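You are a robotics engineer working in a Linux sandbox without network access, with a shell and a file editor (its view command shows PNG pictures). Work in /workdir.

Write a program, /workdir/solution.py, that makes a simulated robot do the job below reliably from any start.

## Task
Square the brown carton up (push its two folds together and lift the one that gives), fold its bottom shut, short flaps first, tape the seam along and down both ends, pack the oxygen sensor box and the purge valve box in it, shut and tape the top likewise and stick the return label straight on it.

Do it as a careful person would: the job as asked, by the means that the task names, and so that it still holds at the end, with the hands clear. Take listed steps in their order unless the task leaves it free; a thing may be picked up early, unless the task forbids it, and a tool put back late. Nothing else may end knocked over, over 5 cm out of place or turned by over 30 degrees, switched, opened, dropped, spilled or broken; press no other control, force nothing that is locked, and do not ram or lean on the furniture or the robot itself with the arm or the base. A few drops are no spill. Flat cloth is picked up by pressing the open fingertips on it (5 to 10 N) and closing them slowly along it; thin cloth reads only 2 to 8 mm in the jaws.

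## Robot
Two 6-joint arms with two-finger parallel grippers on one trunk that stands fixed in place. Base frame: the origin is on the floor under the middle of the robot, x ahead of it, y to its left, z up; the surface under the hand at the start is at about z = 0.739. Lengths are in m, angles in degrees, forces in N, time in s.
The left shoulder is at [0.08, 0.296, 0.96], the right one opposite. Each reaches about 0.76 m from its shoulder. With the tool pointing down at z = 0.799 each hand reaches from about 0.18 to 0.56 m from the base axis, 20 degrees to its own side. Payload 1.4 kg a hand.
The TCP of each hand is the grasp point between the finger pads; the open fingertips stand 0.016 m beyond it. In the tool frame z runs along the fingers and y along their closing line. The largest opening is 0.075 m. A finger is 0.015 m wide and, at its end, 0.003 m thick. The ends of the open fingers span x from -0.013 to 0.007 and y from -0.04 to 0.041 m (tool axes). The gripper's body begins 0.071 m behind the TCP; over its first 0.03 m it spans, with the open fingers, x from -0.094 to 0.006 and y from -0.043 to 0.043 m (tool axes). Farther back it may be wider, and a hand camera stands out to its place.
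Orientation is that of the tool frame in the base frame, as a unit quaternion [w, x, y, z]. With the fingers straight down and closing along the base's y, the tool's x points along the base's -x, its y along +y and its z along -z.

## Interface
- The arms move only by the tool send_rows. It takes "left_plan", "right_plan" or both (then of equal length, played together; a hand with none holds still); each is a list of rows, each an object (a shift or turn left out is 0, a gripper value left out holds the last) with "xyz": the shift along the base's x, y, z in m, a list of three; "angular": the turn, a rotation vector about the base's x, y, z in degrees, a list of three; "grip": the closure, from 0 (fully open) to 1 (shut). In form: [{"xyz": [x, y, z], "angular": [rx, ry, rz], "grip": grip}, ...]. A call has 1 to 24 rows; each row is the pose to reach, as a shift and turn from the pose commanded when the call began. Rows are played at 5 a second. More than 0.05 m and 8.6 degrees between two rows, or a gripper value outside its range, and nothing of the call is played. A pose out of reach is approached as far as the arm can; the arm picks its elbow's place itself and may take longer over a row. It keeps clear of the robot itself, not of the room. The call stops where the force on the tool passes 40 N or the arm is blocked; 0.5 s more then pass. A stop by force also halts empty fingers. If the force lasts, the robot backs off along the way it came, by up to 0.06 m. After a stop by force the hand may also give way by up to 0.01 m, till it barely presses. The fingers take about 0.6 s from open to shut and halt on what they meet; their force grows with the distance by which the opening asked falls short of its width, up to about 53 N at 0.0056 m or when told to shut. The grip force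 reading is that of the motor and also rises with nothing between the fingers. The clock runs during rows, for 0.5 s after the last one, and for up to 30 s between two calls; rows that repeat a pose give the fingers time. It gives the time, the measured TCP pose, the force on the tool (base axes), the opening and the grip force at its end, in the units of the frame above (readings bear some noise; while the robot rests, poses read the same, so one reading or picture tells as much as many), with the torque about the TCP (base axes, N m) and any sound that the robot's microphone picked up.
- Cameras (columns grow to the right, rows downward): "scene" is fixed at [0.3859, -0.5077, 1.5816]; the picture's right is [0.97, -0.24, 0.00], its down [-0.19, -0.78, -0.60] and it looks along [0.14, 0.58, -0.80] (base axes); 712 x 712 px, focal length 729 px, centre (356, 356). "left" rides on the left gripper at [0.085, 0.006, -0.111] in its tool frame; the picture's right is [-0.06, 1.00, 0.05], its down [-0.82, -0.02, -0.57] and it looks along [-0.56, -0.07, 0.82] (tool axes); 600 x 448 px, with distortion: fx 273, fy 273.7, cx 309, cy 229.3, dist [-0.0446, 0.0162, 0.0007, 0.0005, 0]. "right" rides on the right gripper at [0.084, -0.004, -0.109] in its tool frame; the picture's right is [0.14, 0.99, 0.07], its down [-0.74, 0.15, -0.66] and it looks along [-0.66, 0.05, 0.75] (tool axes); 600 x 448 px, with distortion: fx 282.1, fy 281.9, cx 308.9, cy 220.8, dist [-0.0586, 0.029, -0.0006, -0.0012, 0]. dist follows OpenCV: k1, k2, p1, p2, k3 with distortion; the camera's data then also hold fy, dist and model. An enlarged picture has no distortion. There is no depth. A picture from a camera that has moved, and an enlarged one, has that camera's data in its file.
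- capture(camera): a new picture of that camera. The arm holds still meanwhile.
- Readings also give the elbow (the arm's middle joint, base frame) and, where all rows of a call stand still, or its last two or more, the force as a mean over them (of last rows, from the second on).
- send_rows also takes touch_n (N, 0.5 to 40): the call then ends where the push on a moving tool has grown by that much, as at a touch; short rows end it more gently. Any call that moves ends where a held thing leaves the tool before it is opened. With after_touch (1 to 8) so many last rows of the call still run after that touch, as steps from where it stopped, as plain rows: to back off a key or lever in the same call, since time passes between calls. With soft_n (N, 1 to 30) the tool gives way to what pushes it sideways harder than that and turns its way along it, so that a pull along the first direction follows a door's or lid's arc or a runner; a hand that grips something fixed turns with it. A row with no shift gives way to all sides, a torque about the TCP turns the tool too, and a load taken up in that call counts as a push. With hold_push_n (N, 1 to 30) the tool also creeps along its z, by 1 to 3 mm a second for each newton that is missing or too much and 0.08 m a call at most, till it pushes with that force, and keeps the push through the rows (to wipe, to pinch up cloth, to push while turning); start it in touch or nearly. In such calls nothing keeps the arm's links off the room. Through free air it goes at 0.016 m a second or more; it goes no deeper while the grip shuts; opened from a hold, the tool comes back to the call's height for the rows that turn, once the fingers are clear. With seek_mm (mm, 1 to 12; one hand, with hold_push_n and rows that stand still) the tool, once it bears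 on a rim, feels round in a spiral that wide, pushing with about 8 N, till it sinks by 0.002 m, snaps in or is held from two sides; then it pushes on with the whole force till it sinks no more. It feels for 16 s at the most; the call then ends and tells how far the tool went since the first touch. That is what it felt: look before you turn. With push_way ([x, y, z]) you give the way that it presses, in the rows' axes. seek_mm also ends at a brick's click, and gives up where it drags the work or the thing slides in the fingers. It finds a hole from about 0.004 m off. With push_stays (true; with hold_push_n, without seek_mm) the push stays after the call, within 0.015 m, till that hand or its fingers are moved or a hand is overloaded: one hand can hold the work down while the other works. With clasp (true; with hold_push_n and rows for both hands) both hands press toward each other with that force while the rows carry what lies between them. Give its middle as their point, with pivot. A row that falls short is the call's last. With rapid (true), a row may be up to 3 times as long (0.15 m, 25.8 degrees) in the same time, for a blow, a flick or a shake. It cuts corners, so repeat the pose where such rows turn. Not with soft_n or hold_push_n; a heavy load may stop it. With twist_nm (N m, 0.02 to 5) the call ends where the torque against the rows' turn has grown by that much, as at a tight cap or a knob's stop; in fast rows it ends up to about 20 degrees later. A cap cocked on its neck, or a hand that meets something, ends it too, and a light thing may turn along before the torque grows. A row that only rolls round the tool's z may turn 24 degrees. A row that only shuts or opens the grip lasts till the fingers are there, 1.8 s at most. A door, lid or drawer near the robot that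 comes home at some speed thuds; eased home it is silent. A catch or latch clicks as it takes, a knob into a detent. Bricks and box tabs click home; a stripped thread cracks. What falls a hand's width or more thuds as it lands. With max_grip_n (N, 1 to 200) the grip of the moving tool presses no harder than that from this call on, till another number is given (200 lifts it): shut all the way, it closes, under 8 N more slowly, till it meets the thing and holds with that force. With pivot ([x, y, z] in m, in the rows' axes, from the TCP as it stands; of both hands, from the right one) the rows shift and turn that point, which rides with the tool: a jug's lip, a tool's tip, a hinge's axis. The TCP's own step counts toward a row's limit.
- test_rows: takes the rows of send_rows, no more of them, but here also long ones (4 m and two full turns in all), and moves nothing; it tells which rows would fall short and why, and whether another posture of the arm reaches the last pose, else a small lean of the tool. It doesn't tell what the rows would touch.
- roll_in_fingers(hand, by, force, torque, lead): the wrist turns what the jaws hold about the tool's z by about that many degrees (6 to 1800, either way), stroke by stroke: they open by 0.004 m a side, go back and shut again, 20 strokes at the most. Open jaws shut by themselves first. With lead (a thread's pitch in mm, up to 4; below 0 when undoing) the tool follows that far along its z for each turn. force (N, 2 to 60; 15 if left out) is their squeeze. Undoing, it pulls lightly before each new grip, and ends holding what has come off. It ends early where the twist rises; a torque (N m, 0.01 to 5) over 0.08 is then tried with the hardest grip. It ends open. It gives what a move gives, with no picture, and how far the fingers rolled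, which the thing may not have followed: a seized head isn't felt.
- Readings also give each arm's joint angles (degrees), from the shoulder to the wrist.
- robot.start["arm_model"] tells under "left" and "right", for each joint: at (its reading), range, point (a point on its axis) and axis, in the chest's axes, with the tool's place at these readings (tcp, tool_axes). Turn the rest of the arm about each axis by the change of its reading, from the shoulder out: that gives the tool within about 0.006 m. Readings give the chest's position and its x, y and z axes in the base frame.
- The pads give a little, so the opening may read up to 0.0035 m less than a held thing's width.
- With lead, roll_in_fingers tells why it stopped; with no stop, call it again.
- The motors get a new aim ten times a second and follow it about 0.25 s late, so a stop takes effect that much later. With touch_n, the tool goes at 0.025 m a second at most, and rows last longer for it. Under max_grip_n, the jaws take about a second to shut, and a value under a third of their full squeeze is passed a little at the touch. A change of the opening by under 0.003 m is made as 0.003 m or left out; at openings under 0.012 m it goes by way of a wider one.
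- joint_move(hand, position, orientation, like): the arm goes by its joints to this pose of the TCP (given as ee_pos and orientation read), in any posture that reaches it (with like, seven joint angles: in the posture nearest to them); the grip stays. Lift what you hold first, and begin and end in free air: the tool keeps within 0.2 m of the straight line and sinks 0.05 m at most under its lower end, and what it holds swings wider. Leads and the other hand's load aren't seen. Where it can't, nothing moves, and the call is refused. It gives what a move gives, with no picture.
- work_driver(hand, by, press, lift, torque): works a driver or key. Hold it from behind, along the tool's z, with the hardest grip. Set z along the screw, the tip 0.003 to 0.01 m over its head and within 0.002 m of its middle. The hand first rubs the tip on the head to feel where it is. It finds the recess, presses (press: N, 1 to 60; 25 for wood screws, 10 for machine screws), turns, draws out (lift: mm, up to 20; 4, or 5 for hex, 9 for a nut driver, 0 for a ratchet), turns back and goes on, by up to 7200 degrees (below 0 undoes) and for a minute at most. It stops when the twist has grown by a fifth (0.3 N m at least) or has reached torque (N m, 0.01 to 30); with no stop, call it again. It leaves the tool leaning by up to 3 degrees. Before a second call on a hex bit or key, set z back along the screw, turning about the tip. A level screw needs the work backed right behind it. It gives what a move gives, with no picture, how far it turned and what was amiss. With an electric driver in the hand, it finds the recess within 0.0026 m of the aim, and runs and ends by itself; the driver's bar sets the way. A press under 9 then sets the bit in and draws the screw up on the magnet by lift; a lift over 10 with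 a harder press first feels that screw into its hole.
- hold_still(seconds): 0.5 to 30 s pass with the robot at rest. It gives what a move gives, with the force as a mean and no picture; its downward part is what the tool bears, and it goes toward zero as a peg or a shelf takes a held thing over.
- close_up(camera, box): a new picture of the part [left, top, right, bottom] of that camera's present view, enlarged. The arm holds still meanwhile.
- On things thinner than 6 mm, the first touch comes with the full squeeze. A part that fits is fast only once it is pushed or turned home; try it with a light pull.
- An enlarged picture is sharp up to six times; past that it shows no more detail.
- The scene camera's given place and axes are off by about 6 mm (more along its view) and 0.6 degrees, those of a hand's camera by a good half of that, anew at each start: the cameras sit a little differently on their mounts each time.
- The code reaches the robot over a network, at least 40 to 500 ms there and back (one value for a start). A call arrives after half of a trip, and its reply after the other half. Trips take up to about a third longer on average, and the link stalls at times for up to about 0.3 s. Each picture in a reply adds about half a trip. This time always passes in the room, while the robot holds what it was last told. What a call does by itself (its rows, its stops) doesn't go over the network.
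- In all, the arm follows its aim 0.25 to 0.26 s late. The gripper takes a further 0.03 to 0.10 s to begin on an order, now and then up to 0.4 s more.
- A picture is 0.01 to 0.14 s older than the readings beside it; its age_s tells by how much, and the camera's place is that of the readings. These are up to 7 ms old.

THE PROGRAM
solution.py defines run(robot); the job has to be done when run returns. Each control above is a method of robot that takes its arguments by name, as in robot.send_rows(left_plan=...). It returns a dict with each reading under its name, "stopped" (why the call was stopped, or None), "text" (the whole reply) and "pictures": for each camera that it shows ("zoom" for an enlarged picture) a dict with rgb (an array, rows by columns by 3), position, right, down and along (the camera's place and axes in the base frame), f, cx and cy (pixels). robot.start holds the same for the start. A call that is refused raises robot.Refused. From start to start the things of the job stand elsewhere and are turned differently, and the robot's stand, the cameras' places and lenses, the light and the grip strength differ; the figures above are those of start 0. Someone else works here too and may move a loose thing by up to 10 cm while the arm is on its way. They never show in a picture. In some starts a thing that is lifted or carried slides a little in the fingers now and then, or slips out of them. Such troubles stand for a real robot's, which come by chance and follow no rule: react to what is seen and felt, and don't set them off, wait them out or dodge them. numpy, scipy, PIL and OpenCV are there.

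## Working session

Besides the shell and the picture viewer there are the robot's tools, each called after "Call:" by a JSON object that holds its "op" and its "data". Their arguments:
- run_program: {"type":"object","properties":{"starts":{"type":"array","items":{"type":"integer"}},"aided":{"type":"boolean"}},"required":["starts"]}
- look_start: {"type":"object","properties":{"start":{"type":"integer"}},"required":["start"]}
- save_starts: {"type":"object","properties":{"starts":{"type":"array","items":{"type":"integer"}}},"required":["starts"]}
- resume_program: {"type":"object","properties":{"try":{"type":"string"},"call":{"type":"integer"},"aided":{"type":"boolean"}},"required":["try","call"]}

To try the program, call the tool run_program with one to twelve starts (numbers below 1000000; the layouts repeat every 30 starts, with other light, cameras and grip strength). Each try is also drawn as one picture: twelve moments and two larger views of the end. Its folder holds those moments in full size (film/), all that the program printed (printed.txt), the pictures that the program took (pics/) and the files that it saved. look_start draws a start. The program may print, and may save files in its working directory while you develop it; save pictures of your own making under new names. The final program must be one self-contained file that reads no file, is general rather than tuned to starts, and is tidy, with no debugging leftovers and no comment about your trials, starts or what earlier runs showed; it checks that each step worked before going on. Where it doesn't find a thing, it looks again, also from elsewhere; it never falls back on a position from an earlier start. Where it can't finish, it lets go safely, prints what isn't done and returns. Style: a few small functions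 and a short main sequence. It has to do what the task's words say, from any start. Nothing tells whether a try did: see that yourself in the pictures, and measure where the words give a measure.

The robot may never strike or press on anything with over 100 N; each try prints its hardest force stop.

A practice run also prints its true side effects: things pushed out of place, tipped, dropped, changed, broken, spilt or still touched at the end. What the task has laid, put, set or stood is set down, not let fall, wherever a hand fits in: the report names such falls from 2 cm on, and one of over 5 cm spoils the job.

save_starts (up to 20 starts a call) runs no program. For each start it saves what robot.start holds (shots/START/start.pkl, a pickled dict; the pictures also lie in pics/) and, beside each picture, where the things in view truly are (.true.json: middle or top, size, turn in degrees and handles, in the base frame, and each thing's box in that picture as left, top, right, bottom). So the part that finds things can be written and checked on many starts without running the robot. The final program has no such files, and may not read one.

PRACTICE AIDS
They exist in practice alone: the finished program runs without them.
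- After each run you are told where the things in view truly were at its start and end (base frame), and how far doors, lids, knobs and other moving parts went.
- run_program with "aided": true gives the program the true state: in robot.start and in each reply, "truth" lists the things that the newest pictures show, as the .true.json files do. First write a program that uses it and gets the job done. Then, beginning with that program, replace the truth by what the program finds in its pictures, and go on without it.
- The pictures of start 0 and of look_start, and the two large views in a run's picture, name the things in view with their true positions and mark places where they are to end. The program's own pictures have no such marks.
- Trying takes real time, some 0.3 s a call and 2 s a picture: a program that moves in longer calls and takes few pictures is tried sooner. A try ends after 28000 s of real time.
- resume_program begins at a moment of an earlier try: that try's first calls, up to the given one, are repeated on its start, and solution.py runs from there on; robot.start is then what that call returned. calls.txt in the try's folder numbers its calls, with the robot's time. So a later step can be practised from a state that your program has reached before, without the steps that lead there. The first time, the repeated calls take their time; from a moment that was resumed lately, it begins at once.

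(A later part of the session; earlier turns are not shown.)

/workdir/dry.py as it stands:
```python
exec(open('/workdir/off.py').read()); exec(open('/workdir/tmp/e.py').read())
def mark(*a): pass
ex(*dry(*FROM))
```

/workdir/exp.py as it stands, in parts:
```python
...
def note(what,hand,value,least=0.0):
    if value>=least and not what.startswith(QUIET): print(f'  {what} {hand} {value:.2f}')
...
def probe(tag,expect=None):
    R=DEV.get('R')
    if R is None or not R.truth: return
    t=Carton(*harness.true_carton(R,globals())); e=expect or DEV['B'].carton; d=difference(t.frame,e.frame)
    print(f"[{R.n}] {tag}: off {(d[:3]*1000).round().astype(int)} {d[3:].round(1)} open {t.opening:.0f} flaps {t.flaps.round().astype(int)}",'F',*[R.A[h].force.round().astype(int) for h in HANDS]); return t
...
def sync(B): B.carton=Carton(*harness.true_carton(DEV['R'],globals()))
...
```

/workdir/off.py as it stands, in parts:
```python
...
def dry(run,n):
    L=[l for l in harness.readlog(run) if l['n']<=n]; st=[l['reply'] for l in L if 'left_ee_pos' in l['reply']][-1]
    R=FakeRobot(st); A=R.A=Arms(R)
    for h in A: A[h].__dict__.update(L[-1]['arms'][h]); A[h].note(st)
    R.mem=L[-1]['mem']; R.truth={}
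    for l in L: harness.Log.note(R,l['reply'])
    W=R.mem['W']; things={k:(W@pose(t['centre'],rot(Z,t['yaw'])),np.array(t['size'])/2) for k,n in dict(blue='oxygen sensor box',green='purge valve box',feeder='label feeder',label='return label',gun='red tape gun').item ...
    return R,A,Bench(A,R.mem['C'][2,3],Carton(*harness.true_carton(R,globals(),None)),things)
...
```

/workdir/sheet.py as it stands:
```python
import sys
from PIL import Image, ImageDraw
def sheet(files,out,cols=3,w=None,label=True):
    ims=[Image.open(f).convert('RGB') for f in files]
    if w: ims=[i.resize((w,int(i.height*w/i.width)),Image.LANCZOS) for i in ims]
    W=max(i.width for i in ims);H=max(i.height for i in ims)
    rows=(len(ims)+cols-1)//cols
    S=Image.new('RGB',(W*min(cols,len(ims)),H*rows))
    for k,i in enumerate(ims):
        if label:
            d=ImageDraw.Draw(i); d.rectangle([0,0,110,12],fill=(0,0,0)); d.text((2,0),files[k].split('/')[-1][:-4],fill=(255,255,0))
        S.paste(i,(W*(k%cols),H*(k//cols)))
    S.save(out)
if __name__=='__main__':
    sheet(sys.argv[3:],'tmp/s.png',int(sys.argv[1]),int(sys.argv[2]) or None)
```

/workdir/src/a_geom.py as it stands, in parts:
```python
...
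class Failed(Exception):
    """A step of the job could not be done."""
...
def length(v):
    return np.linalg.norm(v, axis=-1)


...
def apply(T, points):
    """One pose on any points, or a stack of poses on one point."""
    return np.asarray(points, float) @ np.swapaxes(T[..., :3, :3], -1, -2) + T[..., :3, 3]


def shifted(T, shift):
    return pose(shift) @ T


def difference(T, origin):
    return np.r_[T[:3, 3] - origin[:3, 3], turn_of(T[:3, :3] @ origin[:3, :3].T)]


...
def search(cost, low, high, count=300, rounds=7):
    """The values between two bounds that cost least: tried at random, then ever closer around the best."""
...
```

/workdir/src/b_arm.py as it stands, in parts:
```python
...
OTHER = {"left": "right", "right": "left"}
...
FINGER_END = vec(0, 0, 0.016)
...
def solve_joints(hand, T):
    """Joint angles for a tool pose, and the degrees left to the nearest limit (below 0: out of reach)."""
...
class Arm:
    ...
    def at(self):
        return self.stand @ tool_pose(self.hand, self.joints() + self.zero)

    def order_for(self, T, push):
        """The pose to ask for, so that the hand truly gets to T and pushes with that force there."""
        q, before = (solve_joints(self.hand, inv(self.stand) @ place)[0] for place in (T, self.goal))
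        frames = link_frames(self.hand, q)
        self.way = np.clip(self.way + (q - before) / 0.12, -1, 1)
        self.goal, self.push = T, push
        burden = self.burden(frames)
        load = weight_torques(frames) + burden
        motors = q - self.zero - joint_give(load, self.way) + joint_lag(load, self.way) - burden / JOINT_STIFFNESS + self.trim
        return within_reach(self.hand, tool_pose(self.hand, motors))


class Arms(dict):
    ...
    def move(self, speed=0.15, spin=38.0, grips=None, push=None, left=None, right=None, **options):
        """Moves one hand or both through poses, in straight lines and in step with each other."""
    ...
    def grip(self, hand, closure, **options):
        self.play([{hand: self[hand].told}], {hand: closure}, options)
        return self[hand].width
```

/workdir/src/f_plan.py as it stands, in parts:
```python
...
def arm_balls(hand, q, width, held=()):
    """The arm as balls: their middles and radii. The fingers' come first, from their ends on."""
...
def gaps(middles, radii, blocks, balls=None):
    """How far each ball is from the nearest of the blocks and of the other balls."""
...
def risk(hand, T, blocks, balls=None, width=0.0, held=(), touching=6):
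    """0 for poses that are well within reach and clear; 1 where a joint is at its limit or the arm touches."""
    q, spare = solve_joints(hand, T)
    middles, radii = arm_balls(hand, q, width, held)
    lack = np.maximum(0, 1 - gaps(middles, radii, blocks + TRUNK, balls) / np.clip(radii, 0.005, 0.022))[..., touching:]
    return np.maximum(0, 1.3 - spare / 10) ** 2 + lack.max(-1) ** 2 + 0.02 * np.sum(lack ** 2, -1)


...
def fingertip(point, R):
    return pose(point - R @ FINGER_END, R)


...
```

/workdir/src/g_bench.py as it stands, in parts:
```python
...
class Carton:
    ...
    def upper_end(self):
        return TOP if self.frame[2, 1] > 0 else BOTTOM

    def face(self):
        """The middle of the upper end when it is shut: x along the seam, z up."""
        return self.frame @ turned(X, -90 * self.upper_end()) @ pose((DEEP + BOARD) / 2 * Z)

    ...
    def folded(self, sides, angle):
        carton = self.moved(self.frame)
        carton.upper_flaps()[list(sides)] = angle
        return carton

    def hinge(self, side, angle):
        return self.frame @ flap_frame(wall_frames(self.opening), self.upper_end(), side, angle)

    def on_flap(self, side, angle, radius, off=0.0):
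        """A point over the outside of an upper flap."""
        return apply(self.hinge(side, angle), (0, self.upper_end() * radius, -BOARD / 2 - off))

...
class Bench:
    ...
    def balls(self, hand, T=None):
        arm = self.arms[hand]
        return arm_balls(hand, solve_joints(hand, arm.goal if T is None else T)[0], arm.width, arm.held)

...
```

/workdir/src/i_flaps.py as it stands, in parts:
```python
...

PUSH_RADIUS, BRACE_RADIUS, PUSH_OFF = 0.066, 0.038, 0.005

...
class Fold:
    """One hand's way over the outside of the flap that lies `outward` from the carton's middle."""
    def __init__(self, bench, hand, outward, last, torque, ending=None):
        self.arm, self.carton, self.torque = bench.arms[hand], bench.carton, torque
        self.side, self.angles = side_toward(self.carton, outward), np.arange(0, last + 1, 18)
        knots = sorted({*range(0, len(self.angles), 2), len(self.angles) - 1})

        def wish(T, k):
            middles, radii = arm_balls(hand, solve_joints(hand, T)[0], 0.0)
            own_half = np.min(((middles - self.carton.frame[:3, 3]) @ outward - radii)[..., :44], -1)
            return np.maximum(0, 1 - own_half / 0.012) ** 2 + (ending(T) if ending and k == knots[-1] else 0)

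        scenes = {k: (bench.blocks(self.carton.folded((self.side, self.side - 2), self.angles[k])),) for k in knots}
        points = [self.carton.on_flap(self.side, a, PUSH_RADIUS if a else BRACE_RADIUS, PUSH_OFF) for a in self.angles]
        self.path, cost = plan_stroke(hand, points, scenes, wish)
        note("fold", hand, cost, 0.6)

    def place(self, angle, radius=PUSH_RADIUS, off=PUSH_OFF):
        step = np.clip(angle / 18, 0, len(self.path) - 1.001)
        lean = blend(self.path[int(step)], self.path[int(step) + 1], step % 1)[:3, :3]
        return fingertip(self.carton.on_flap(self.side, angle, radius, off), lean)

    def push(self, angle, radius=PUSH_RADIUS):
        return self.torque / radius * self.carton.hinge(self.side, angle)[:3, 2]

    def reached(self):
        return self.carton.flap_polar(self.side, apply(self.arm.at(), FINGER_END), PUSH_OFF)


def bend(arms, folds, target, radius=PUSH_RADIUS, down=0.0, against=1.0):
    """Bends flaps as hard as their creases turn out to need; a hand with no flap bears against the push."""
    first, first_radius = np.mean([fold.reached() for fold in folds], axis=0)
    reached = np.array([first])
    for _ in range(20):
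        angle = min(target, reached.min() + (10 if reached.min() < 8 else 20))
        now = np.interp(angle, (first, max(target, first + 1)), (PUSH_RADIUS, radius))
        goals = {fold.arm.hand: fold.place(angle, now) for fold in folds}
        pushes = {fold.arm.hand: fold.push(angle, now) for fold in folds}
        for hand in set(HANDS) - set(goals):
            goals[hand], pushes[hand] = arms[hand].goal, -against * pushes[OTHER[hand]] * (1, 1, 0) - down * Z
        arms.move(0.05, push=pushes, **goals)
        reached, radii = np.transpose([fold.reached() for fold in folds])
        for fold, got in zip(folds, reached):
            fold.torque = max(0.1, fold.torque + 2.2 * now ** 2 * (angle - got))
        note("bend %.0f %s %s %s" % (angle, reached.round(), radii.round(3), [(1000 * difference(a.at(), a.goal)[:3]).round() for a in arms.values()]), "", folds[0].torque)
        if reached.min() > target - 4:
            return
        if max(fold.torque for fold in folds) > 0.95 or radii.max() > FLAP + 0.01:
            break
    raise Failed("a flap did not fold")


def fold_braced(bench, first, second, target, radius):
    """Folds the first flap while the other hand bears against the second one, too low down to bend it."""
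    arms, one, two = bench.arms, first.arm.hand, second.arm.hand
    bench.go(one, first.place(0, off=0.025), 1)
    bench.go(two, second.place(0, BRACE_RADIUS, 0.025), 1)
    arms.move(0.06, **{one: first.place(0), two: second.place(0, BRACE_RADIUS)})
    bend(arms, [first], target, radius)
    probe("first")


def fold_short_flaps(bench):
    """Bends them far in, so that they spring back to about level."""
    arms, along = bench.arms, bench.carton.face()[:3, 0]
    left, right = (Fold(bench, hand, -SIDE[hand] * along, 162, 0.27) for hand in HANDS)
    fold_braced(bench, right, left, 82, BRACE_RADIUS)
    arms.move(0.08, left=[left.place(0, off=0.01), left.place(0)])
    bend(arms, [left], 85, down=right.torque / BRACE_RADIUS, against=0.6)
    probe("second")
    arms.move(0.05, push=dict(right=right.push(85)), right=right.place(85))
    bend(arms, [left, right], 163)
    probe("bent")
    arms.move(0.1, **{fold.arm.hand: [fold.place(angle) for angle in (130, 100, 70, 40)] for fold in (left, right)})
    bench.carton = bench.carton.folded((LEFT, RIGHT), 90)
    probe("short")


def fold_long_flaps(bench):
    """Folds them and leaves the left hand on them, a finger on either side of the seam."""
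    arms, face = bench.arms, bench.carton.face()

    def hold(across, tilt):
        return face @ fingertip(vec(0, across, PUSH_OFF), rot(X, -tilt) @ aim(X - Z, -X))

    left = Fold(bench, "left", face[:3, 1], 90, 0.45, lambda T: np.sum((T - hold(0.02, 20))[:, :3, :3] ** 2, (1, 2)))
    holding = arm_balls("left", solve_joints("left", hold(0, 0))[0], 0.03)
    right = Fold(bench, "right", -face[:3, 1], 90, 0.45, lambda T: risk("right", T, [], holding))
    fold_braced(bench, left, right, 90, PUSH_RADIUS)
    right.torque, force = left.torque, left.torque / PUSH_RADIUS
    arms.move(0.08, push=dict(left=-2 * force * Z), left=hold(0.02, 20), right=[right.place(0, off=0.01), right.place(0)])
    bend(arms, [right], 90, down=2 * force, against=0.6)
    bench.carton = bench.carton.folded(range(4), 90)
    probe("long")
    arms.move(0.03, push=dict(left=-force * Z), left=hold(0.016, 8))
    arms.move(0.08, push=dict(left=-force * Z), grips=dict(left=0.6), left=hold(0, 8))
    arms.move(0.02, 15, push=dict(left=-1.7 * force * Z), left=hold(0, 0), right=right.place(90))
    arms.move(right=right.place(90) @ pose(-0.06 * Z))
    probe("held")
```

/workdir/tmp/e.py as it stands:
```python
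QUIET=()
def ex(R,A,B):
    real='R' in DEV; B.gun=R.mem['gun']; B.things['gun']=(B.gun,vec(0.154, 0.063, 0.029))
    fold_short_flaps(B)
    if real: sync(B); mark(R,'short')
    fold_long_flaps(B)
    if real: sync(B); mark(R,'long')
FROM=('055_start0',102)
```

View /workdir/runs/056_start0/film.png

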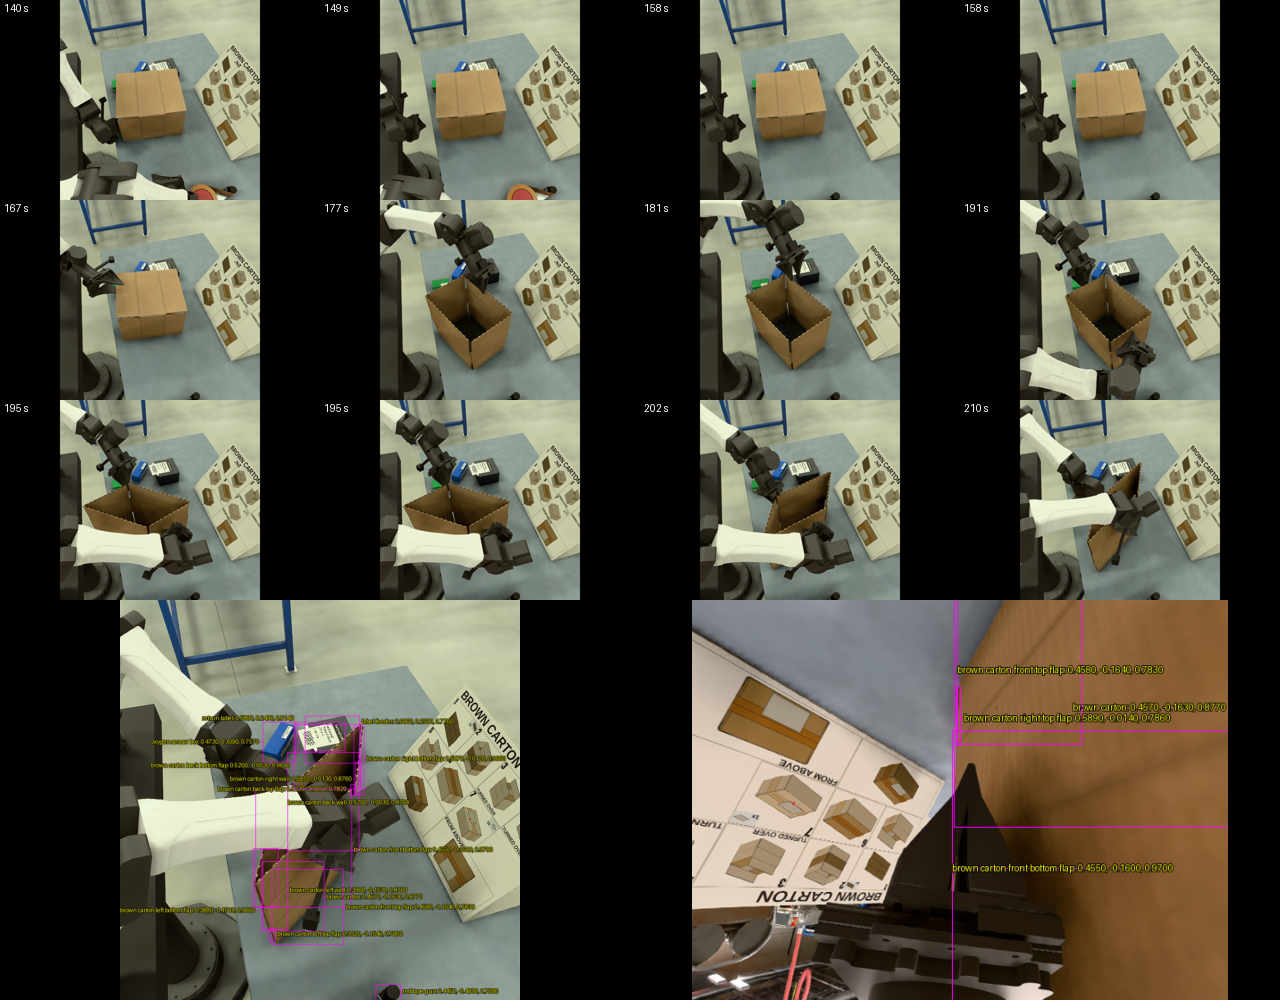

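```bash
cd /workdir && python3 - <<'E'
s=open('src/i_flaps.py').read()
a=s.index('def fold_braced'); b=s.index('def fold_short_flaps')
s=s[:a]+'''def fold_braced(bench, first, second, target, radius, down):
    """Folds the first flap while the other hand holds the carton by the second one; then that hand gets ready to fold."""
    arms, one, two = bench.arms, first.arm.hand, second.arm.hand
    crease, blocks = bench.carton.hinge(second.side, 0)[:3, 0], bench.blocks()

    def pinch(x):
        return fingertip(bench.carton.on_flap(second.side, 0, 0.06, -BOARD / 2), aim(x[..., :1] * crease - Z, np.sign(x[..., 1:]) * crease))

    beside = bench.balls(one, first.place(target))
    x, cost = search(lambda x: x[:, 0] ** 2 + sum(risk(two, shifted(pinch(x), up * Z), blocks, beside, 0.035) for up in (0, 0.05)), (-1, -1), (1, 1), 40, 3)
    note("brace %s" % x, two, cost, 0.5)
    above = shifted(pinch(x), 0.05 * Z)
    bench.go(one, first.place(0, off=0.025), 1)
    bench.go(two, above, 0.55)
    arms.move(0.1, **{two: pinch(x)})
    print("pinch", arms.grip(two, 1))
    arms.move(0.06, **{one: first.place(0)})
    bend(arms, [first], target, radius, down=2)
    probe("first")
    arms.move(push={one: first.push(target, radius) * down}, **{hand: arms[hand].goal for hand in HANDS})
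    arms.grip(two, 0.7)
    arms.move(**{two: above})
    bench.go(two, second.place(0, off=0.025), 1)
    arms.move(0.06, **{two: second.place(0)})
    bend(arms, [second], target, down=down * first.torque / radius, against=0.6)
    probe("second")


'''+s[b:]
s=s.replace('''    fold_braced(bench, right, left, 82, BRACE_RADIUS)
    arms.move(0.08, left=[left.place(0, off=0.01), left.place(0)])
    bend(arms, [left], 85, down=right.torque / BRACE_RADIUS, against=0.6)
    probe("second")
''','''    fold_braced(bench, right, left, 82, 0.038, 1)
''').replace('''    fold_braced(bench, left, right, 90, PUSH_RADIUS)
    right.torque, force = left.torque, left.torque / PUSH_RADIUS
    arms.move(0.08, push=dict(left=-2 * force * Z), left=hold(0.02, 20), right=[right.place(0, off=0.01), right.place(0)])
    bend(arms, [right], 90, down=2 * force, against=0.6)
''','''    fold_braced(bench, left, right, 90, PUSH_RADIUS, 2)
    force = left.torque / PUSH_RADIUS
''').replace("PUSH_RADIUS if a else BRACE_RADIUS","PUSH_RADIUS").replace("PUSH_RADIUS, BRACE_RADIUS, PUSH_OFF = 0.066, 0.038, 0.005","PUSH_RADIUS, PUSH_OFF = 0.066, 0.005")
s=s.replace("self.carton.hinge(self.side, angle)[:3, 2]","self.carton.hinge(self.side, max(angle, 20))[:3, 2]").replace('    probe("long")\n','')
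s=s.replace("[(1000 * difference(a.at(), a.goal)[:3]).round() for a in arms.values()])","np.ravel([1000 * difference(a.at(), a.goal)[:3] for a in arms.values()]).astype(int))")
open('src/i_flaps.py','w').write(s)
E
python3 dry.py
```

```text
  fold left 2.00
  fold right 1.23
  brace [-1.     0.925] left 1.41
  way right 0.22
  way left 0.02
pinch 0.0
  way left 0.00
  fold left 0.10
  fold right 0.00
  brace [0.065 0.799] right 4.31
  way left 0.00
  way right 0.00
  clamp right 0mm 9deg [ 37.  24.  60. 100.   4. -81.]
pinch 0.0
  clamp right 0mm 9deg [ 37.  24.  60. 100.   4. -82.]
  way right 0.23
```

Call:
{"op": "resume_program", "data": {"try": "055_start0", "call": 102, "aided": true}}

```text
start 0: the program crashed; ended at 218 s after 29 calls; force stops 0; side effects: ship carton left bottom is still touched; ship carton front bottom is still touched; picture: runs/057_start0/film.png
truly, at the start (base frame, m): brown carton middle [0.465, -0.003, 0.741], turned -92.0 degrees; oxygen sensor box middle [0.473, 0.309, 0.757], turned 55.0 degrees; brown carton inside top [0.42, -0.001, 0.827], turned -92.0 degrees; purge valve box middle [0.351, 0.18, 0.76], turned -25.0 degrees; return label middle [0.58, 0.249, 0.814], turned -88.0 degrees; brown carton front bottom flap middle [0.371, 0.001, 0.741], turned to 0.0 degrees (shut 90.0, open 0.0); brown carton left bottom flap middle [0.376, 0.036, 0.748], turned to 0.0 degrees (shut 90.0, open 0.0); brown carton back bottom flap middle [0.364, -0.168, 0.751], turned to 0.0 degrees (shut 90.0, open 0.0); brown carton right bottom flap middle [0.366, -0.204, 0.744], turned to -0.0 degrees (shut 90.0, open 0.0); brown carton left wall middle [0.466, 0.033, 0.748], turned to 2.0 degrees (shut 90.0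, open 0.0); brown carton back wall middle [0.458, -0.172, 0.751], turned to 178.0 degrees (shut 90.0, open 0.0); brown carton right wall middle [0.456, -0.208, 0.744], turned to 2.0 degrees (shut 90.0, open 0.0); brown carton left top flap middle [0.556, 0.029, 0.748], turned to 0.0 degrees (shut 90.0, open 0.0); brown carton front top flap middle [0.558, -0.006, 0.741], turned to 0.0 degrees (shut 90.0, open 0.0); brown carton back top flap middle [0.551, -0.176, 0.751], turned to 0.0 degrees (shut 90.0, open 0.0); label feeder middle [0.606, 0.25, 0.776], turned -88.0 degrees
truly, at the end (base frame, m): brown carton middle [0.472, -0.128, 0.897], turned 11.0 degrees; oxygen sensor box middle [0.473, 0.309, 0.757], turned 55.0 degrees; return label middle [0.58, 0.249, 0.814], turned -88.0 degrees; brown carton front top flap middle [0.476, -0.149, 0.805], turned to -0.6 degrees (shut 90.0, open 0.0); brown carton left wall middle [0.408, -0.084, 0.884], turned to 38.7 degrees (shut 90.0, open 0.0); brown carton left bottom flap middle [0.404, -0.064, 0.971], turned to -0.8 degrees (shut 90.0, open 0.0); brown carton left top flap middle [0.413, -0.105, 0.797], turned to 1.2 degrees (shut 90.0, open 0.0); brown carton front bottom flap middle [0.468, -0.106, 0.988], turned to 1.6 degrees (shut 90.0, open 0.0); brown carton back wall middle [0.583, 0.002, 0.872], turned to 141.3 degrees (shut 90.0, open 0.0); brown carton right wall middle [0.647, -0.042, 0.885], turned to 38.7 degrees (shut 90.0, open 0.0); brown carton back top flap middle [0.587, -0.02, 0.781], turned to 1.4 degrees (shut 90.0, open 0.0); brown carton right top flap middle [0.651, -0.062, 0.797], turned to -0.3 degrees (shut 90.0, open 0.0); brown carton back bottom flap middle [0.579, 0.023,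 0.963], turned to -0.3 degrees (shut 90.0, open 0.0); brown carton right bottom flap middle [0.643, -0.022, 0.972], turned to 0.8 degrees (shut 90.0, open 0.0); red tape gun middle [0.445, -0.489, 0.768], turned 64.0 degrees; label feeder middle [0.606, 0.25, 0.776], turned -88.0 degrees
truly, parts that move: brown carton front bottom flap turns from 90 (shut) to 0 (open) degrees: 0 at the start, -0.1 to 2.2 on the way, 1.6 at the end; brown carton left bottom flap turns from 90 (shut) to 0 (open) degrees: 0 at the start, -0.9 to 1.3 on the way, -0.8 at the end; brown carton back bottom flap turns from 90 (shut) to 0 (open) degrees: 0 at the start, -0.3 to 0.1 on the way, -0.3 at the end; brown carton right bottom flap turns from 90 (shut) to 0 (open) degrees: -0 at the start, -1.3 to 6.9 on the way, 0.8 at the end; brown carton left wall turns from 90 (shut) to 0 (open) degrees: 2 at the start, 2 to 84.2 on the way, 38.7 at the end; brown carton back wall turns from 90 (shut) to 0 (open) degrees: 178 at the start, 95.8 to 178 on the way, 141.3 at the end; brown carton right wall turns from 90 (shut) to 0 (open) degrees: 2 at the start, 2 to 84.2 on the way, 38.7 at the end; brown carton left top flap turns from 90 (shut) to 0 (open) degrees: 0 at the start, 0 to 2.9 on the way, 1.2 at the end
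  fold left 2.00
  fold right 1.23
  brace [-1.     0.925] left 1.41
pinch 0.0027
  bend 9 [16.] [0.06] [ 0  0 -1 -3  5 -3]  0.21
  bend 36 [35.] [0.06] [-1 -2  0  0  2  4]  0.22
  bend 55 [44.] [0.053] [-2 -2  0  5  0  9]  0.27
  bend 64 [68.] [0.04] [-2 -1  0  0 -3 -3]  0.26
  bend 82 [115.] [0.039] [ -1  -3  -1 -13  -4 -21]  0.15
[114] first: off [41 34  0] [-0.2 -0.  27.7] open 56 flaps [ 2  1  0 -1  0  0  1  3] F [-1  3 -1] [-2 -1  1]
  bend 9 [15.] [0.067] [ -2  -8   0 -12  -2 -21]  0.21
  bend 35 [37.] [0.064] [ -2   0  -2 -11  -2 -20]  0.19
  bend 57 [60.] [0.058] [ -5   2  -7  -9  -3 -20]  0.16
  bend 80 [88.] [0.057] [ -4   6  -8  -8  -3 -20]  0.10
[124] second: off [50 -3  0] [-0.2  0.  46.7] open 34 flaps [1 1 0 1 0 0 0 3] F [-3  3 -1] [-1 -1  0]
  bend 110 [104. 109.] [0.063 0.058] [ 1  2  7  4 -5  3]  0.16
  bend 124 [112. 121.] [0.06 0.05] [ 4  2 14 10 -8 11]  0.27
  bend 132 [113. 133.] [0.059 0.048] [  6   0  22  10 -10  11]  0.46
  bend 133 [113. 133.] [0.058 0.048] [ 5  0 22 10 -9 11]  0.64
  bend 133 [156. 132.] [0.051 0.049] [-9 23 -2 10 -8 12]  0.43
  bend 152 [-163.  167.] [0.08  0.066] [-26  43 -21   3 -14  -7]  3.45
Traceback (most recent call last):
  File "solution.py", line 4, in run
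    ex(*resume(robot,*FROM))
    ~~^^^^^^^^^^^^^^^^^^^^^^
  File "<string>", line 4, in ex
  File "/workdir/src/i_flaps.py", line 99, in fold_short_flaps
    bend(arms, [left, right], 163)
    ~~~~^^^^^^^^^^^^^^^^^^^^^^^^^^
  File "/workdir/src/i_flaps.py", line 62, in bend
    raise Failed("a flap did not fold")
<run_path>.Failed: a flap did not fold
```

```bash
cd /workdir && ls runs/057_start0/film/ runs/057_start0/pics | tail -22 | tr '\n' ' '; python3 sheet.py 3 560 runs/056_start0/film/$(ls runs/056_start0/film/ | sed -n 8p) $(ls runs/057_start0/pics/*scene.png | tail -2); cat > tmp/t3.py <<'E'
exec(open('/workdir/off.py').read())
R,A,B=dry('055_start0',102); F=B.carton.face()
for h in HANDS:
  f=Fold(B,h,-SIDE[h]*F[:3,0],162,.27)
  for a in range(0,163,18):
    T=f.place(a); q,s=solve_joints(h,T); m,r=arm_balls(h,q,0); g=gaps(m,r,B.blocks(B.carton.folded((LEFT,RIGHT),a)))[6:]
    print(h,a,'z',(T[:3,2]@F[:3,:3]).round(2),'x',(T[:3,0]@F[:3,:3]).round(2),q.round(),int(s),g.argmin()+6,g.min().round(3))
E
python3 tmp/t3.py
```

```text
runs/057_start0/film/: 00_179s.png 01_181s.png 02_181s.png 03_191s.png 04_191s.png 05_198s.png 06_198s.png 07_209s.png 08_209s.png 09_210s.png 10_210s.png 11_218s.png  runs/057_start0/pics: 130_scene.json 130_scene.png 142_scene.json 142_scene.png 153_scene.json 153_scene.png   fold left 2.00
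left 0 z [ 0.57  0.53 -0.62] x [-0.22 -0.63 -0.74] [-48.  -2. 115.  19. -24. -39.] 59 6 0.011
left 18 z [ 0.62  0.4  -0.67] x [-0.41 -0.56 -0.72] [-46.   3. 108.  22. -14. -27.] 65 8 0.019
left 36 z [ 0.65  0.29 -0.7 ] x [-0.56 -0.45 -0.7 ] [-45.   9. 102.  24.  -6. -17.] 64 8 0.025
left 54 z [ 0.65  0.2  -0.73] x [-0.66 -0.33 -0.68] [-44.  14.  98.  25.  -1.  -8.] 63 6 0.028
left 72 z [ 0.64  0.13 -0.76] x [-0.73 -0.21 -0.65] [-44.  19.  95.  26.   3.   0.] 60 24 0.022
left 90 z [ 0.61  0.09 -0.79] x [-0.78 -0.1  -0.62] [-44.  23.  92.  27.   5.   7.] 57 24 0.022
left 108 z [ 0.56  0.07 -0.82] x [-0.82 -0.01 -0.57] [-44.  26.  91.  29.   5.  12.] 55 6 0.018
left 126 z [ 0.5   0.07 -0.86] x [-0.87  0.06 -0.49] [-45.  29.  89.  32.   3.  16.] 53 6 0.012
left 144 z [ 0.41  0.1  -0.91] x [-0.91  0.11 -0.4 ] [-46.  31.  88.  36.  -0.  19.] 50 6 0.005
left 162 z [ 0.3   0.16 -0.94] x [-0.95  0.12 -0.28] [-47.  34.  86.  41.  -5.  19.] 46 19 -0.002
  fold right 1.23
right 0 z [-0.45  0.4  -0.8 ] x [ 0.64 -0.48 -0.6 ] [  3.  33.  59.  77. -36. -76.] 11 9 0.009
right 18 z [-0.48  0.45 -0.76] x [ 0.53 -0.54 -0.65] [  4.  29.  67.  69. -39. -66.] 19 9 0.016
right 36 z [-0.48  0.48 -0.73] x [ 0.44 -0.59 -0.68] [  6.  26.  75.  61. -40. -57.] 26 9 0.023
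right 54 z [-0.48  0.49 -0.73] x [ 0.39 -0.62 -0.68] [  8.  24.  82.  54. -39. -50.] 33 7 0.025
right 72 z [-0.46  0.49 -0.74] x [ 0.38 -0.65 -0.66] [ 10.  23.  86.  49. -37. -46.] 39 26 0.02
right 90 z [-0.43  0.47 -0.77] x [ 0.4  -0.67 -0.63] [ 11.  24.  89.  45. -34. -45.] 42 37 0.012
right 108 z [-0.38  0.43 -0.82] x [ 0.45 -0.69 -0.57] [ 13.  26.  89.  45. -29. -46.] 43 38 0.01
right 126 z [-0.31  0.37 -0.87] x [ 0.54 -0.69 -0.49] [ 15.  29.  88.  46. -24. -50.] 41 6 0.012
right 144 z [-0.23  0.29 -0.93] x [ 0.64 -0.67 -0.37] [ 16.  33.  84.  50. -17. -55.] 38 6 0.007
right 162 z [-0.12  0.18 -0.98] x [ 0.76 -0.62 -0.21] [ 17.  38.  78.  56.  -9. -62.] 32 18 0.001
```

View /workdir/tmp/s.png

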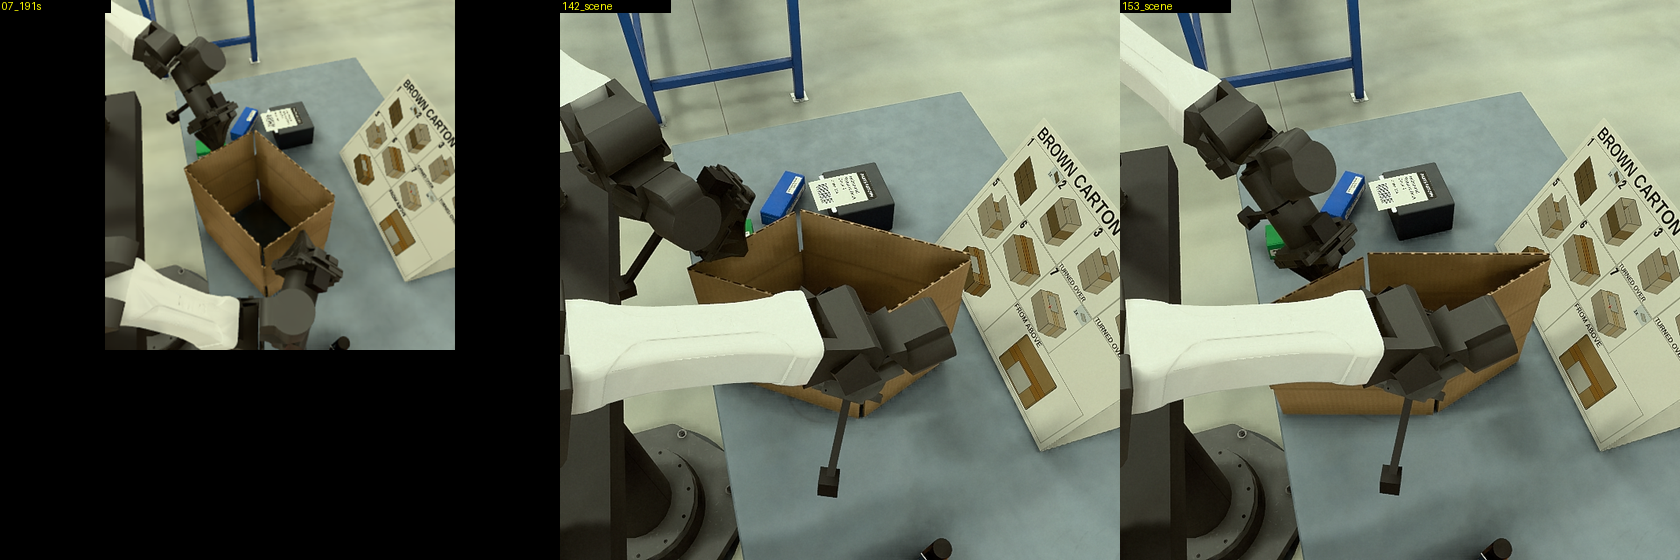

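```bash
cd /workdir && python3 - <<'E'
s=open('src/i_flaps.py').read()
a=s.index('def fold_braced'); b=s.index('def fold_short_flaps')
s=s[:a]+'''def plan_brace(bench, fold, tilt, beside):
    """Poses that pinch a flap from above, square the carton by it and tilt it in, which keeps the carton square."""
    square = fold.carton.folded([fold.side], tilt)

    def poses(x):
        up = square.upper_end() * Y
        grasp = fingertip(0.06 * up, aim(x[..., :1] * X - up, np.sign(x[..., 1:]) * X))
        return [carton.hinge(fold.side, angle) @ shifted(grasp, off * up)
                for carton, angle, off in ((bench.carton, 0, 0.05), (bench.carton, 0, 0), (square, tilt, 0), (square, tilt / 2, 0.05))]

    def cost(x):
        return x[:, 0] ** 2 + sum(risk(fold.arm.hand, T, *scene, 0.03, (), 12) for T, scene in zip(poses(x), scenes))

    scenes = [(bench.blocks(), None)] * 2 + [(bench.blocks(square), beside), ([], beside)]
    x, worst = search(cost, (-1.2, -1), (1.2, 1), 40, 3)
    note("brace %s" % x, fold.arm.hand, worst, 0.5)
    return poses(x)


def fold_braced(bench, first, second, target, radius, down, tilt):
    """Folds the first flap while the other hand holds the carton by the second one, then the second one."""
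    arms, one, two = bench.arms, first.arm.hand, second.arm.hand
    brace = plan_brace(bench, second, tilt, bench.balls(one, first.place(target, radius)))
    bench.go(one, first.place(0, off=0.03), 1)
    bench.go(two, brace[0], 0.55)
    arms.move(0.1, **{two: brace[1]})
    print("pinch", arms.grip(two, 1))
    arms.move(0.05, 25, push={two: -2 * Z}, **{two: brace[2]})
    probe("braced")
    arms.move(0.06, **{one: first.place(0)})
    bend(arms, [first], target, radius, down=2)
    probe("first")
    arms.move(push={one: first.push(target, radius) * down}, **{hand: arms[hand].goal for hand in HANDS})
    arms.grip(two, 0.5)
    arms.move(**{two: brace[3]})
    bench.carton = first.carton.folded([first.side], target).folded([second.side], 0.4 * tilt)
    bench.go(two, second.place(0, off=0.025), 1)
    arms.move(0.06, **{two: second.place(0.4 * tilt)})
    bend(arms, [second], target, down=down * first.torque / radius, against=0.6)
    probe("second")


'''+s[b:]
s=s.replace("fold_braced(bench, right, left, 82, 0.038, 1)","fold_braced(bench, left, right, 82, 0.038, 1, 32)").replace("push=dict(right=right.push(85)), right=right.place(85)","push=dict(left=left.push(85)), left=left.place(85)")
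s=s.replace("fold_braced(bench, left, right, 90, PUSH_RADIUS, 2)","fold_braced(bench, right, left, 90, PUSH_RADIUS, 2, 0)").replace("max(angle, 20)","max(angle, 8)")
s=s.replace("bench.arms[hand], bench.carton, torque","bench.arms[hand], Carton(bench.carton.frame, 90, bench.carton.flaps), torque")
open('src/i_flaps.py','w').write(s)
E
python3 dry.py
```

```text
  fold left 2.06
  fold right 1.23
  brace [ 0.448 -0.511] right 0.20
  way left 0.19
  way right 0.00
pinch 0.0
  way right 0.00
  fold left 0.05
  fold right 0.00
  brace [-1.141  0.577] left 1.33
  way right 0.00
  way left 0.00
pinch 0.0
  way left 0.00
```

Call:
{"op": "resume_program", "data": {"try": "055_start0", "call": 102, "aided": true}}

```text
start 0: the program ran to its end; ended at 265 s after 62 calls; force stops 0; side effects: ship carton front bottom is still touched; picture: runs/058_start0/film.png
truly, at the start (base frame, m): brown carton middle [0.465, -0.003, 0.741], turned -92.0 degrees; oxygen sensor box middle [0.473, 0.309, 0.757], turned 55.0 degrees; brown carton inside top [0.42, -0.001, 0.827], turned -92.0 degrees; purge valve box middle [0.351, 0.18, 0.76], turned -25.0 degrees; return label middle [0.58, 0.249, 0.814], turned -88.0 degrees; brown carton front bottom flap middle [0.371, 0.001, 0.741], turned to 0.0 degrees (shut 90.0, open 0.0); brown carton left bottom flap middle [0.376, 0.036, 0.748], turned to 0.0 degrees (shut 90.0, open 0.0); brown carton back bottom flap middle [0.364, -0.168, 0.751], turned to 0.0 degrees (shut 90.0, open 0.0); brown carton right bottom flap middle [0.366, -0.204, 0.744], turned to -0.0 degrees (shut 90.0, open 0.0); brown carton left wall middle [0.466, 0.033, 0.748], turned to 2.0 degrees (shut 90.0, open 0.0); brown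 carton back wall middle [0.458, -0.172, 0.751], turned to 178.0 degrees (shut 90.0, open 0.0); brown carton right wall middle [0.456, -0.208, 0.744], turned to 2.0 degrees (shut 90.0, open 0.0); brown carton left top flap middle [0.556, 0.029, 0.748], turned to 0.0 degrees (shut 90.0, open 0.0); brown carton front top flap middle [0.558, -0.006, 0.741], turned to 0.0 degrees (shut 90.0, open 0.0); brown carton back top flap middle [0.551, -0.176, 0.751], turned to 0.0 degrees (shut 90.0, open 0.0); label feeder middle [0.606, 0.25, 0.776], turned -88.0 degrees
truly, at the end (base frame, m): brown carton middle [0.406, -0.12, 0.875], turned -48.0 degrees; oxygen sensor box middle [0.473, 0.309, 0.757], turned 55.0 degrees; brown carton inside top [0.469, -0.063, 0.922], turned -48.0 degrees; purge valve box middle [0.357, 0.227, 0.76], turned -2.0 degrees; return label middle [0.58, 0.249, 0.814], turned -88.0 degrees; brown carton front bottom flap middle [0.404, -0.122, 0.969], turned to -0.9 degrees (shut 90.0, open 0.0); brown carton left bottom flap middle [0.417, -0.008, 0.927], turned to 85.7 degrees (shut 90.0, open 0.0); brown carton right bottom flap middle [0.525, -0.122, 0.924], turned to 89.8 degrees (shut 90.0, open 0.0); brown carton back bottom flap middle [0.538, -0.009, 0.973], turned to -1.0 degrees (shut 90.0, open 0.0); brown carton back wall middle [0.539, -0.008, 0.879], turned to 92.3 degrees (shut 90.0, open 0.0); brown carton right wall middle [0.554, -0.155, 0.877], turned to 87.7 degrees (shut 90.0, open 0.0); brown carton front top flap middle [0.407, -0.119, 0.782], turned to -0.1 degrees (shut 90.0, open 0.0); brown carton back top flap middle [0.539, -0.008, 0.786], turned to 1.5 degrees (shut 90.0, open 0.0); brown carton right top flap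 middle [0.555, -0.153, 0.788], turned to 0.0 degrees (shut 90.0, open 0.0); red tape gun middle [0.445, -0.489, 0.768], turned 64.0 degrees; label feeder middle [0.606, 0.25, 0.776], turned -88.0 degrees
truly, parts that move: brown carton front bottom flap turns from 90 (shut) to 0 (open) degrees: 0 at the start, -3.7 to 12.8 on the way, -0.9 at the end; brown carton left bottom flap turns from 90 (shut) to 0 (open) degrees: 0 at the start, 0 to 159.7 on the way, 85.7 at the end; brown carton back bottom flap turns from 90 (shut) to 0 (open) degrees: 0 at the start, -1.2 to 4.2 on the way, -1 at the end; brown carton right bottom flap turns from 90 (shut) to 0 (open) degrees: -0 at the start, -1.3 to 169.4 on the way, 89.8 at the end; brown carton left wall turns from 90 (shut) to 0 (open) degrees: 2 at the start, 2 to 93.5 on the way, 87.7 at the end; brown carton back wall turns from 90 (shut) to 0 (open) degrees: 178 at the start, 86.4 to 178 on the way, 92.3 at the end; brown carton right wall turns from 90 (shut) to 0 (open) degrees: 2 at the start, 2 to 93.6 on the way, 87.7 at the end; brown carton left top flap turns from 90 (shut) to 0 (open) degrees: 0 at the start, 0 to 2.9 on the way, 2.8 at the end
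  fold left 2.06
  fold right 1.23
pinch 0.0027
[109] braced: off [-4  8  0] [-0.2  0.  -0.1] open 91 flaps [ 1 30  0  1  1  0  0  3] F [ 3 -2  2] [3 3 6]
  bend 7 [11.] [0.068] [ 4 -3  4 -3  7  1]  0.23
  bend 31 [30.] [0.055] [ 0  0  0 -3  7  1]  0.24
  bend 50 [50.] [0.052] [ 1 -2  2 -3  6  1]  0.24
  bend 70 [65.] [0.051] [ 3 -4  6 -3  6  1]  0.26
  bend 82 [79.] [0.049] [ 5 -7  3 -3  6  1]  0.27
[116] first: off [-4  8  0] [-0.1  0.   0.1] open 91 flaps [ 1 30  0 77  1  0  0  3] F [1 0 5] [0 1 3]
  bend 33 [38.] [0.065] [ 0 -2 -6 -3  2 -3]  0.22
  bend 58 [52.] [0.07] [-1 -1 -7  1  0  6]  0.27
  bend 72 [67.] [0.073] [ 0  0 -7  0  3  7]  0.33
  bend 82 [82.] [0.069] [ 0  0 -7  0  3  0]  0.33
[127] second: off [-10  17   0] [-0.1 -0.  -0.5] open 88 flaps [ 1 76  0 90  1  0  1  3] F [-1  0  3] [ 1 -1  4]
  bend 111 [122. 112.] [0.059 0.062] [-5  7 -7  2 -3  0]  0.17
  bend 132 [133. 129.] [0.065 0.064] [0 1 0 1 0 3]  0.16
  bend 149 [147. 149.] [0.065 0.057] [ 2  0  2  1 -4  8]  0.18
  bend 163 [161. 172.] [0.065 0.058] [ 2  0  1  4 -9  5]  0.20
[133] bent: off [-8 -5  0] [-0.1  0.   5.9] open 94 flaps [  1 169   0 160   0   0   2   3] F [ 2 -2 -1] [1 3 3]
[135] short: off [-7 -6  0] [-0.1 -0.   7.6] open 92 flaps [ 1 91  0 86  0  0  1  3] F [ 3 -3  2] [ 4 -2 -1]
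MARK short 137
  brace [-0.984  0.474] left 1.02
pinch 0.0027
[143] braced: off [0 2 1] [0.3 0.2 0.1] open 90 flaps [ 1 91  0 86  0  0  1  3] F [-6  5  0] [ 1 -1  1]
  bend 9 [13.] [0.078] [-4 -1  0  5  3 10]  0.41
  bend 33 [37.] [0.037] [  4   4   0 -11  -6 -24]  0.38
  bend 57 [103.] [0.026] [ 15  12   0 -19 -13 -38]  0.10
[148] first: off [23 18  0] [0.  0.  2.1] open 88 flaps [ 3 91  4 86 -3  0  2  3] F [3 6 0] [-6 -5  5]
  bend 10 [36.] [0.078] [-29 -17   0  -6  -3 -19]  0.20
  bend 56 [67.] [0.067] [ -8  -1 -10  -8  -3 -22]  0.10
  bend 87 [91.] [0.065] [  0   0  -4  -9  -5 -24]  0.10
[157] second: off [39 22 25] [-22.4  22.9  13.4] open 88 flaps [ 2 90 -1 94  0  0  2  3] F [ 4 -2  1] [1 0 0]
[162] held: off [36 45  2] [ 0.8 -0.9  5.8] open 88 flaps [-1 90 -1 86  0  0  2  3] F [ 4 -3  1] [3 2 1]
MARK long 164
```

```bash
cd /workdir && python3 - <<'E'
s=open('src/i_flaps.py').read()
a=s.index('    def push(self'); b=s.index('def plan_brace')
s=s[:a]+'''    def push(self, angle, radius=PUSH_RADIUS):
        return min(1, angle / 14) * self.torque / radius * self.carton.hinge(self.side, angle - 4)[:3, 2]


def bend(arms, folds, first, last, radius=PUSH_RADIUS, down=0.0, against=1.0):
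    """Leads fingertips round their creases, making up for what the arms give; a hand with no flap bears against the push."""
    angles = np.r_[first + 4, np.linspace(first + 8, last, int((last - first) / 9))]
    places, lead = {hand: arms[hand].goal for hand in HANDS}, {hand: np.zeros(3) for hand in HANDS}
    lead.update({fold.arm.hand: fold.lead for fold in folds})
    for angle, now in zip(angles, np.interp(angles, (last - 40, last), (PUSH_RADIUS, radius))):
        places.update({fold.arm.hand: fold.place(angle, now) for fold in folds})
        pushes = {fold.arm.hand: fold.push(angle, now) for fold in folds}
        bearing = {hand: -against * pushes[OTHER[hand]] * (1, 1, 0) - down * Z for hand in HANDS if hand not in pushes}
        for _ in range(5):
            arms.move(0.06, push=pushes | bearing, **{hand: shifted(T, lead[hand]) for hand, T in places.items()})
            misses = {hand: (apply(T, FINGER_END) - arms[hand].tip()) * (1, 1, hand in pushes) for hand, T in places.items()}
            for hand, miss in misses.items():
                lead[hand] += 0.8 * miss
            note("bend %.0f %s %s" % (angle, *(np.ravel([1000 * m[h] for h in HANDS]).astype(int) for m in (misses, lead))), "", 0)
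            if max(length(miss) for miss in misses.values()) < 0.005:
                break
        if max(length(shift) for shift in lead.values()) > 0.045:
            raise Failed("a flap did not fold")


'''+s[b:]
s=s.replace("bend(arms, [first], target,","bend(arms, [first], 0, target,").replace("bend(arms, [second], target,","bend(arms, [second], 0.4 * tilt, target,").replace("bend(arms, [left, right], 163)","bend(arms, [left, right], 85, 163)")
s=s.replace("        self.path, cost = plan","        self.lead = np.zeros(3)\n        self.path, cost = plan")
open('src/i_flaps.py','w').write(s)
s=open('src/b_arm.py').read()
s=s.replace('''    def order_for(''','''    def tip(self):
        return apply(self.at(), self.end)

    def order_for(''')
open('src/b_arm.py','w').write(s)
E
cat > tmp/e.py <<'E'
QUIET=()
def ex(R,A,B):
    real='R' in DEV; B.gun=R.mem['gun']; B.things['gun']=(B.gun,vec(0.154, 0.063, 0.029))
    fold_long_flaps(B)
    if real: sync(B); mark(R,'long')
FROM=('058_start0',137)
E
python3 dry.py
```

```text
  fold left 0.06
  fold right 0.01
  brace [-0.984  0.474] left 1.02
  way right 0.00
  way left 0.00
pinch 0.0
  way left 0.00
```

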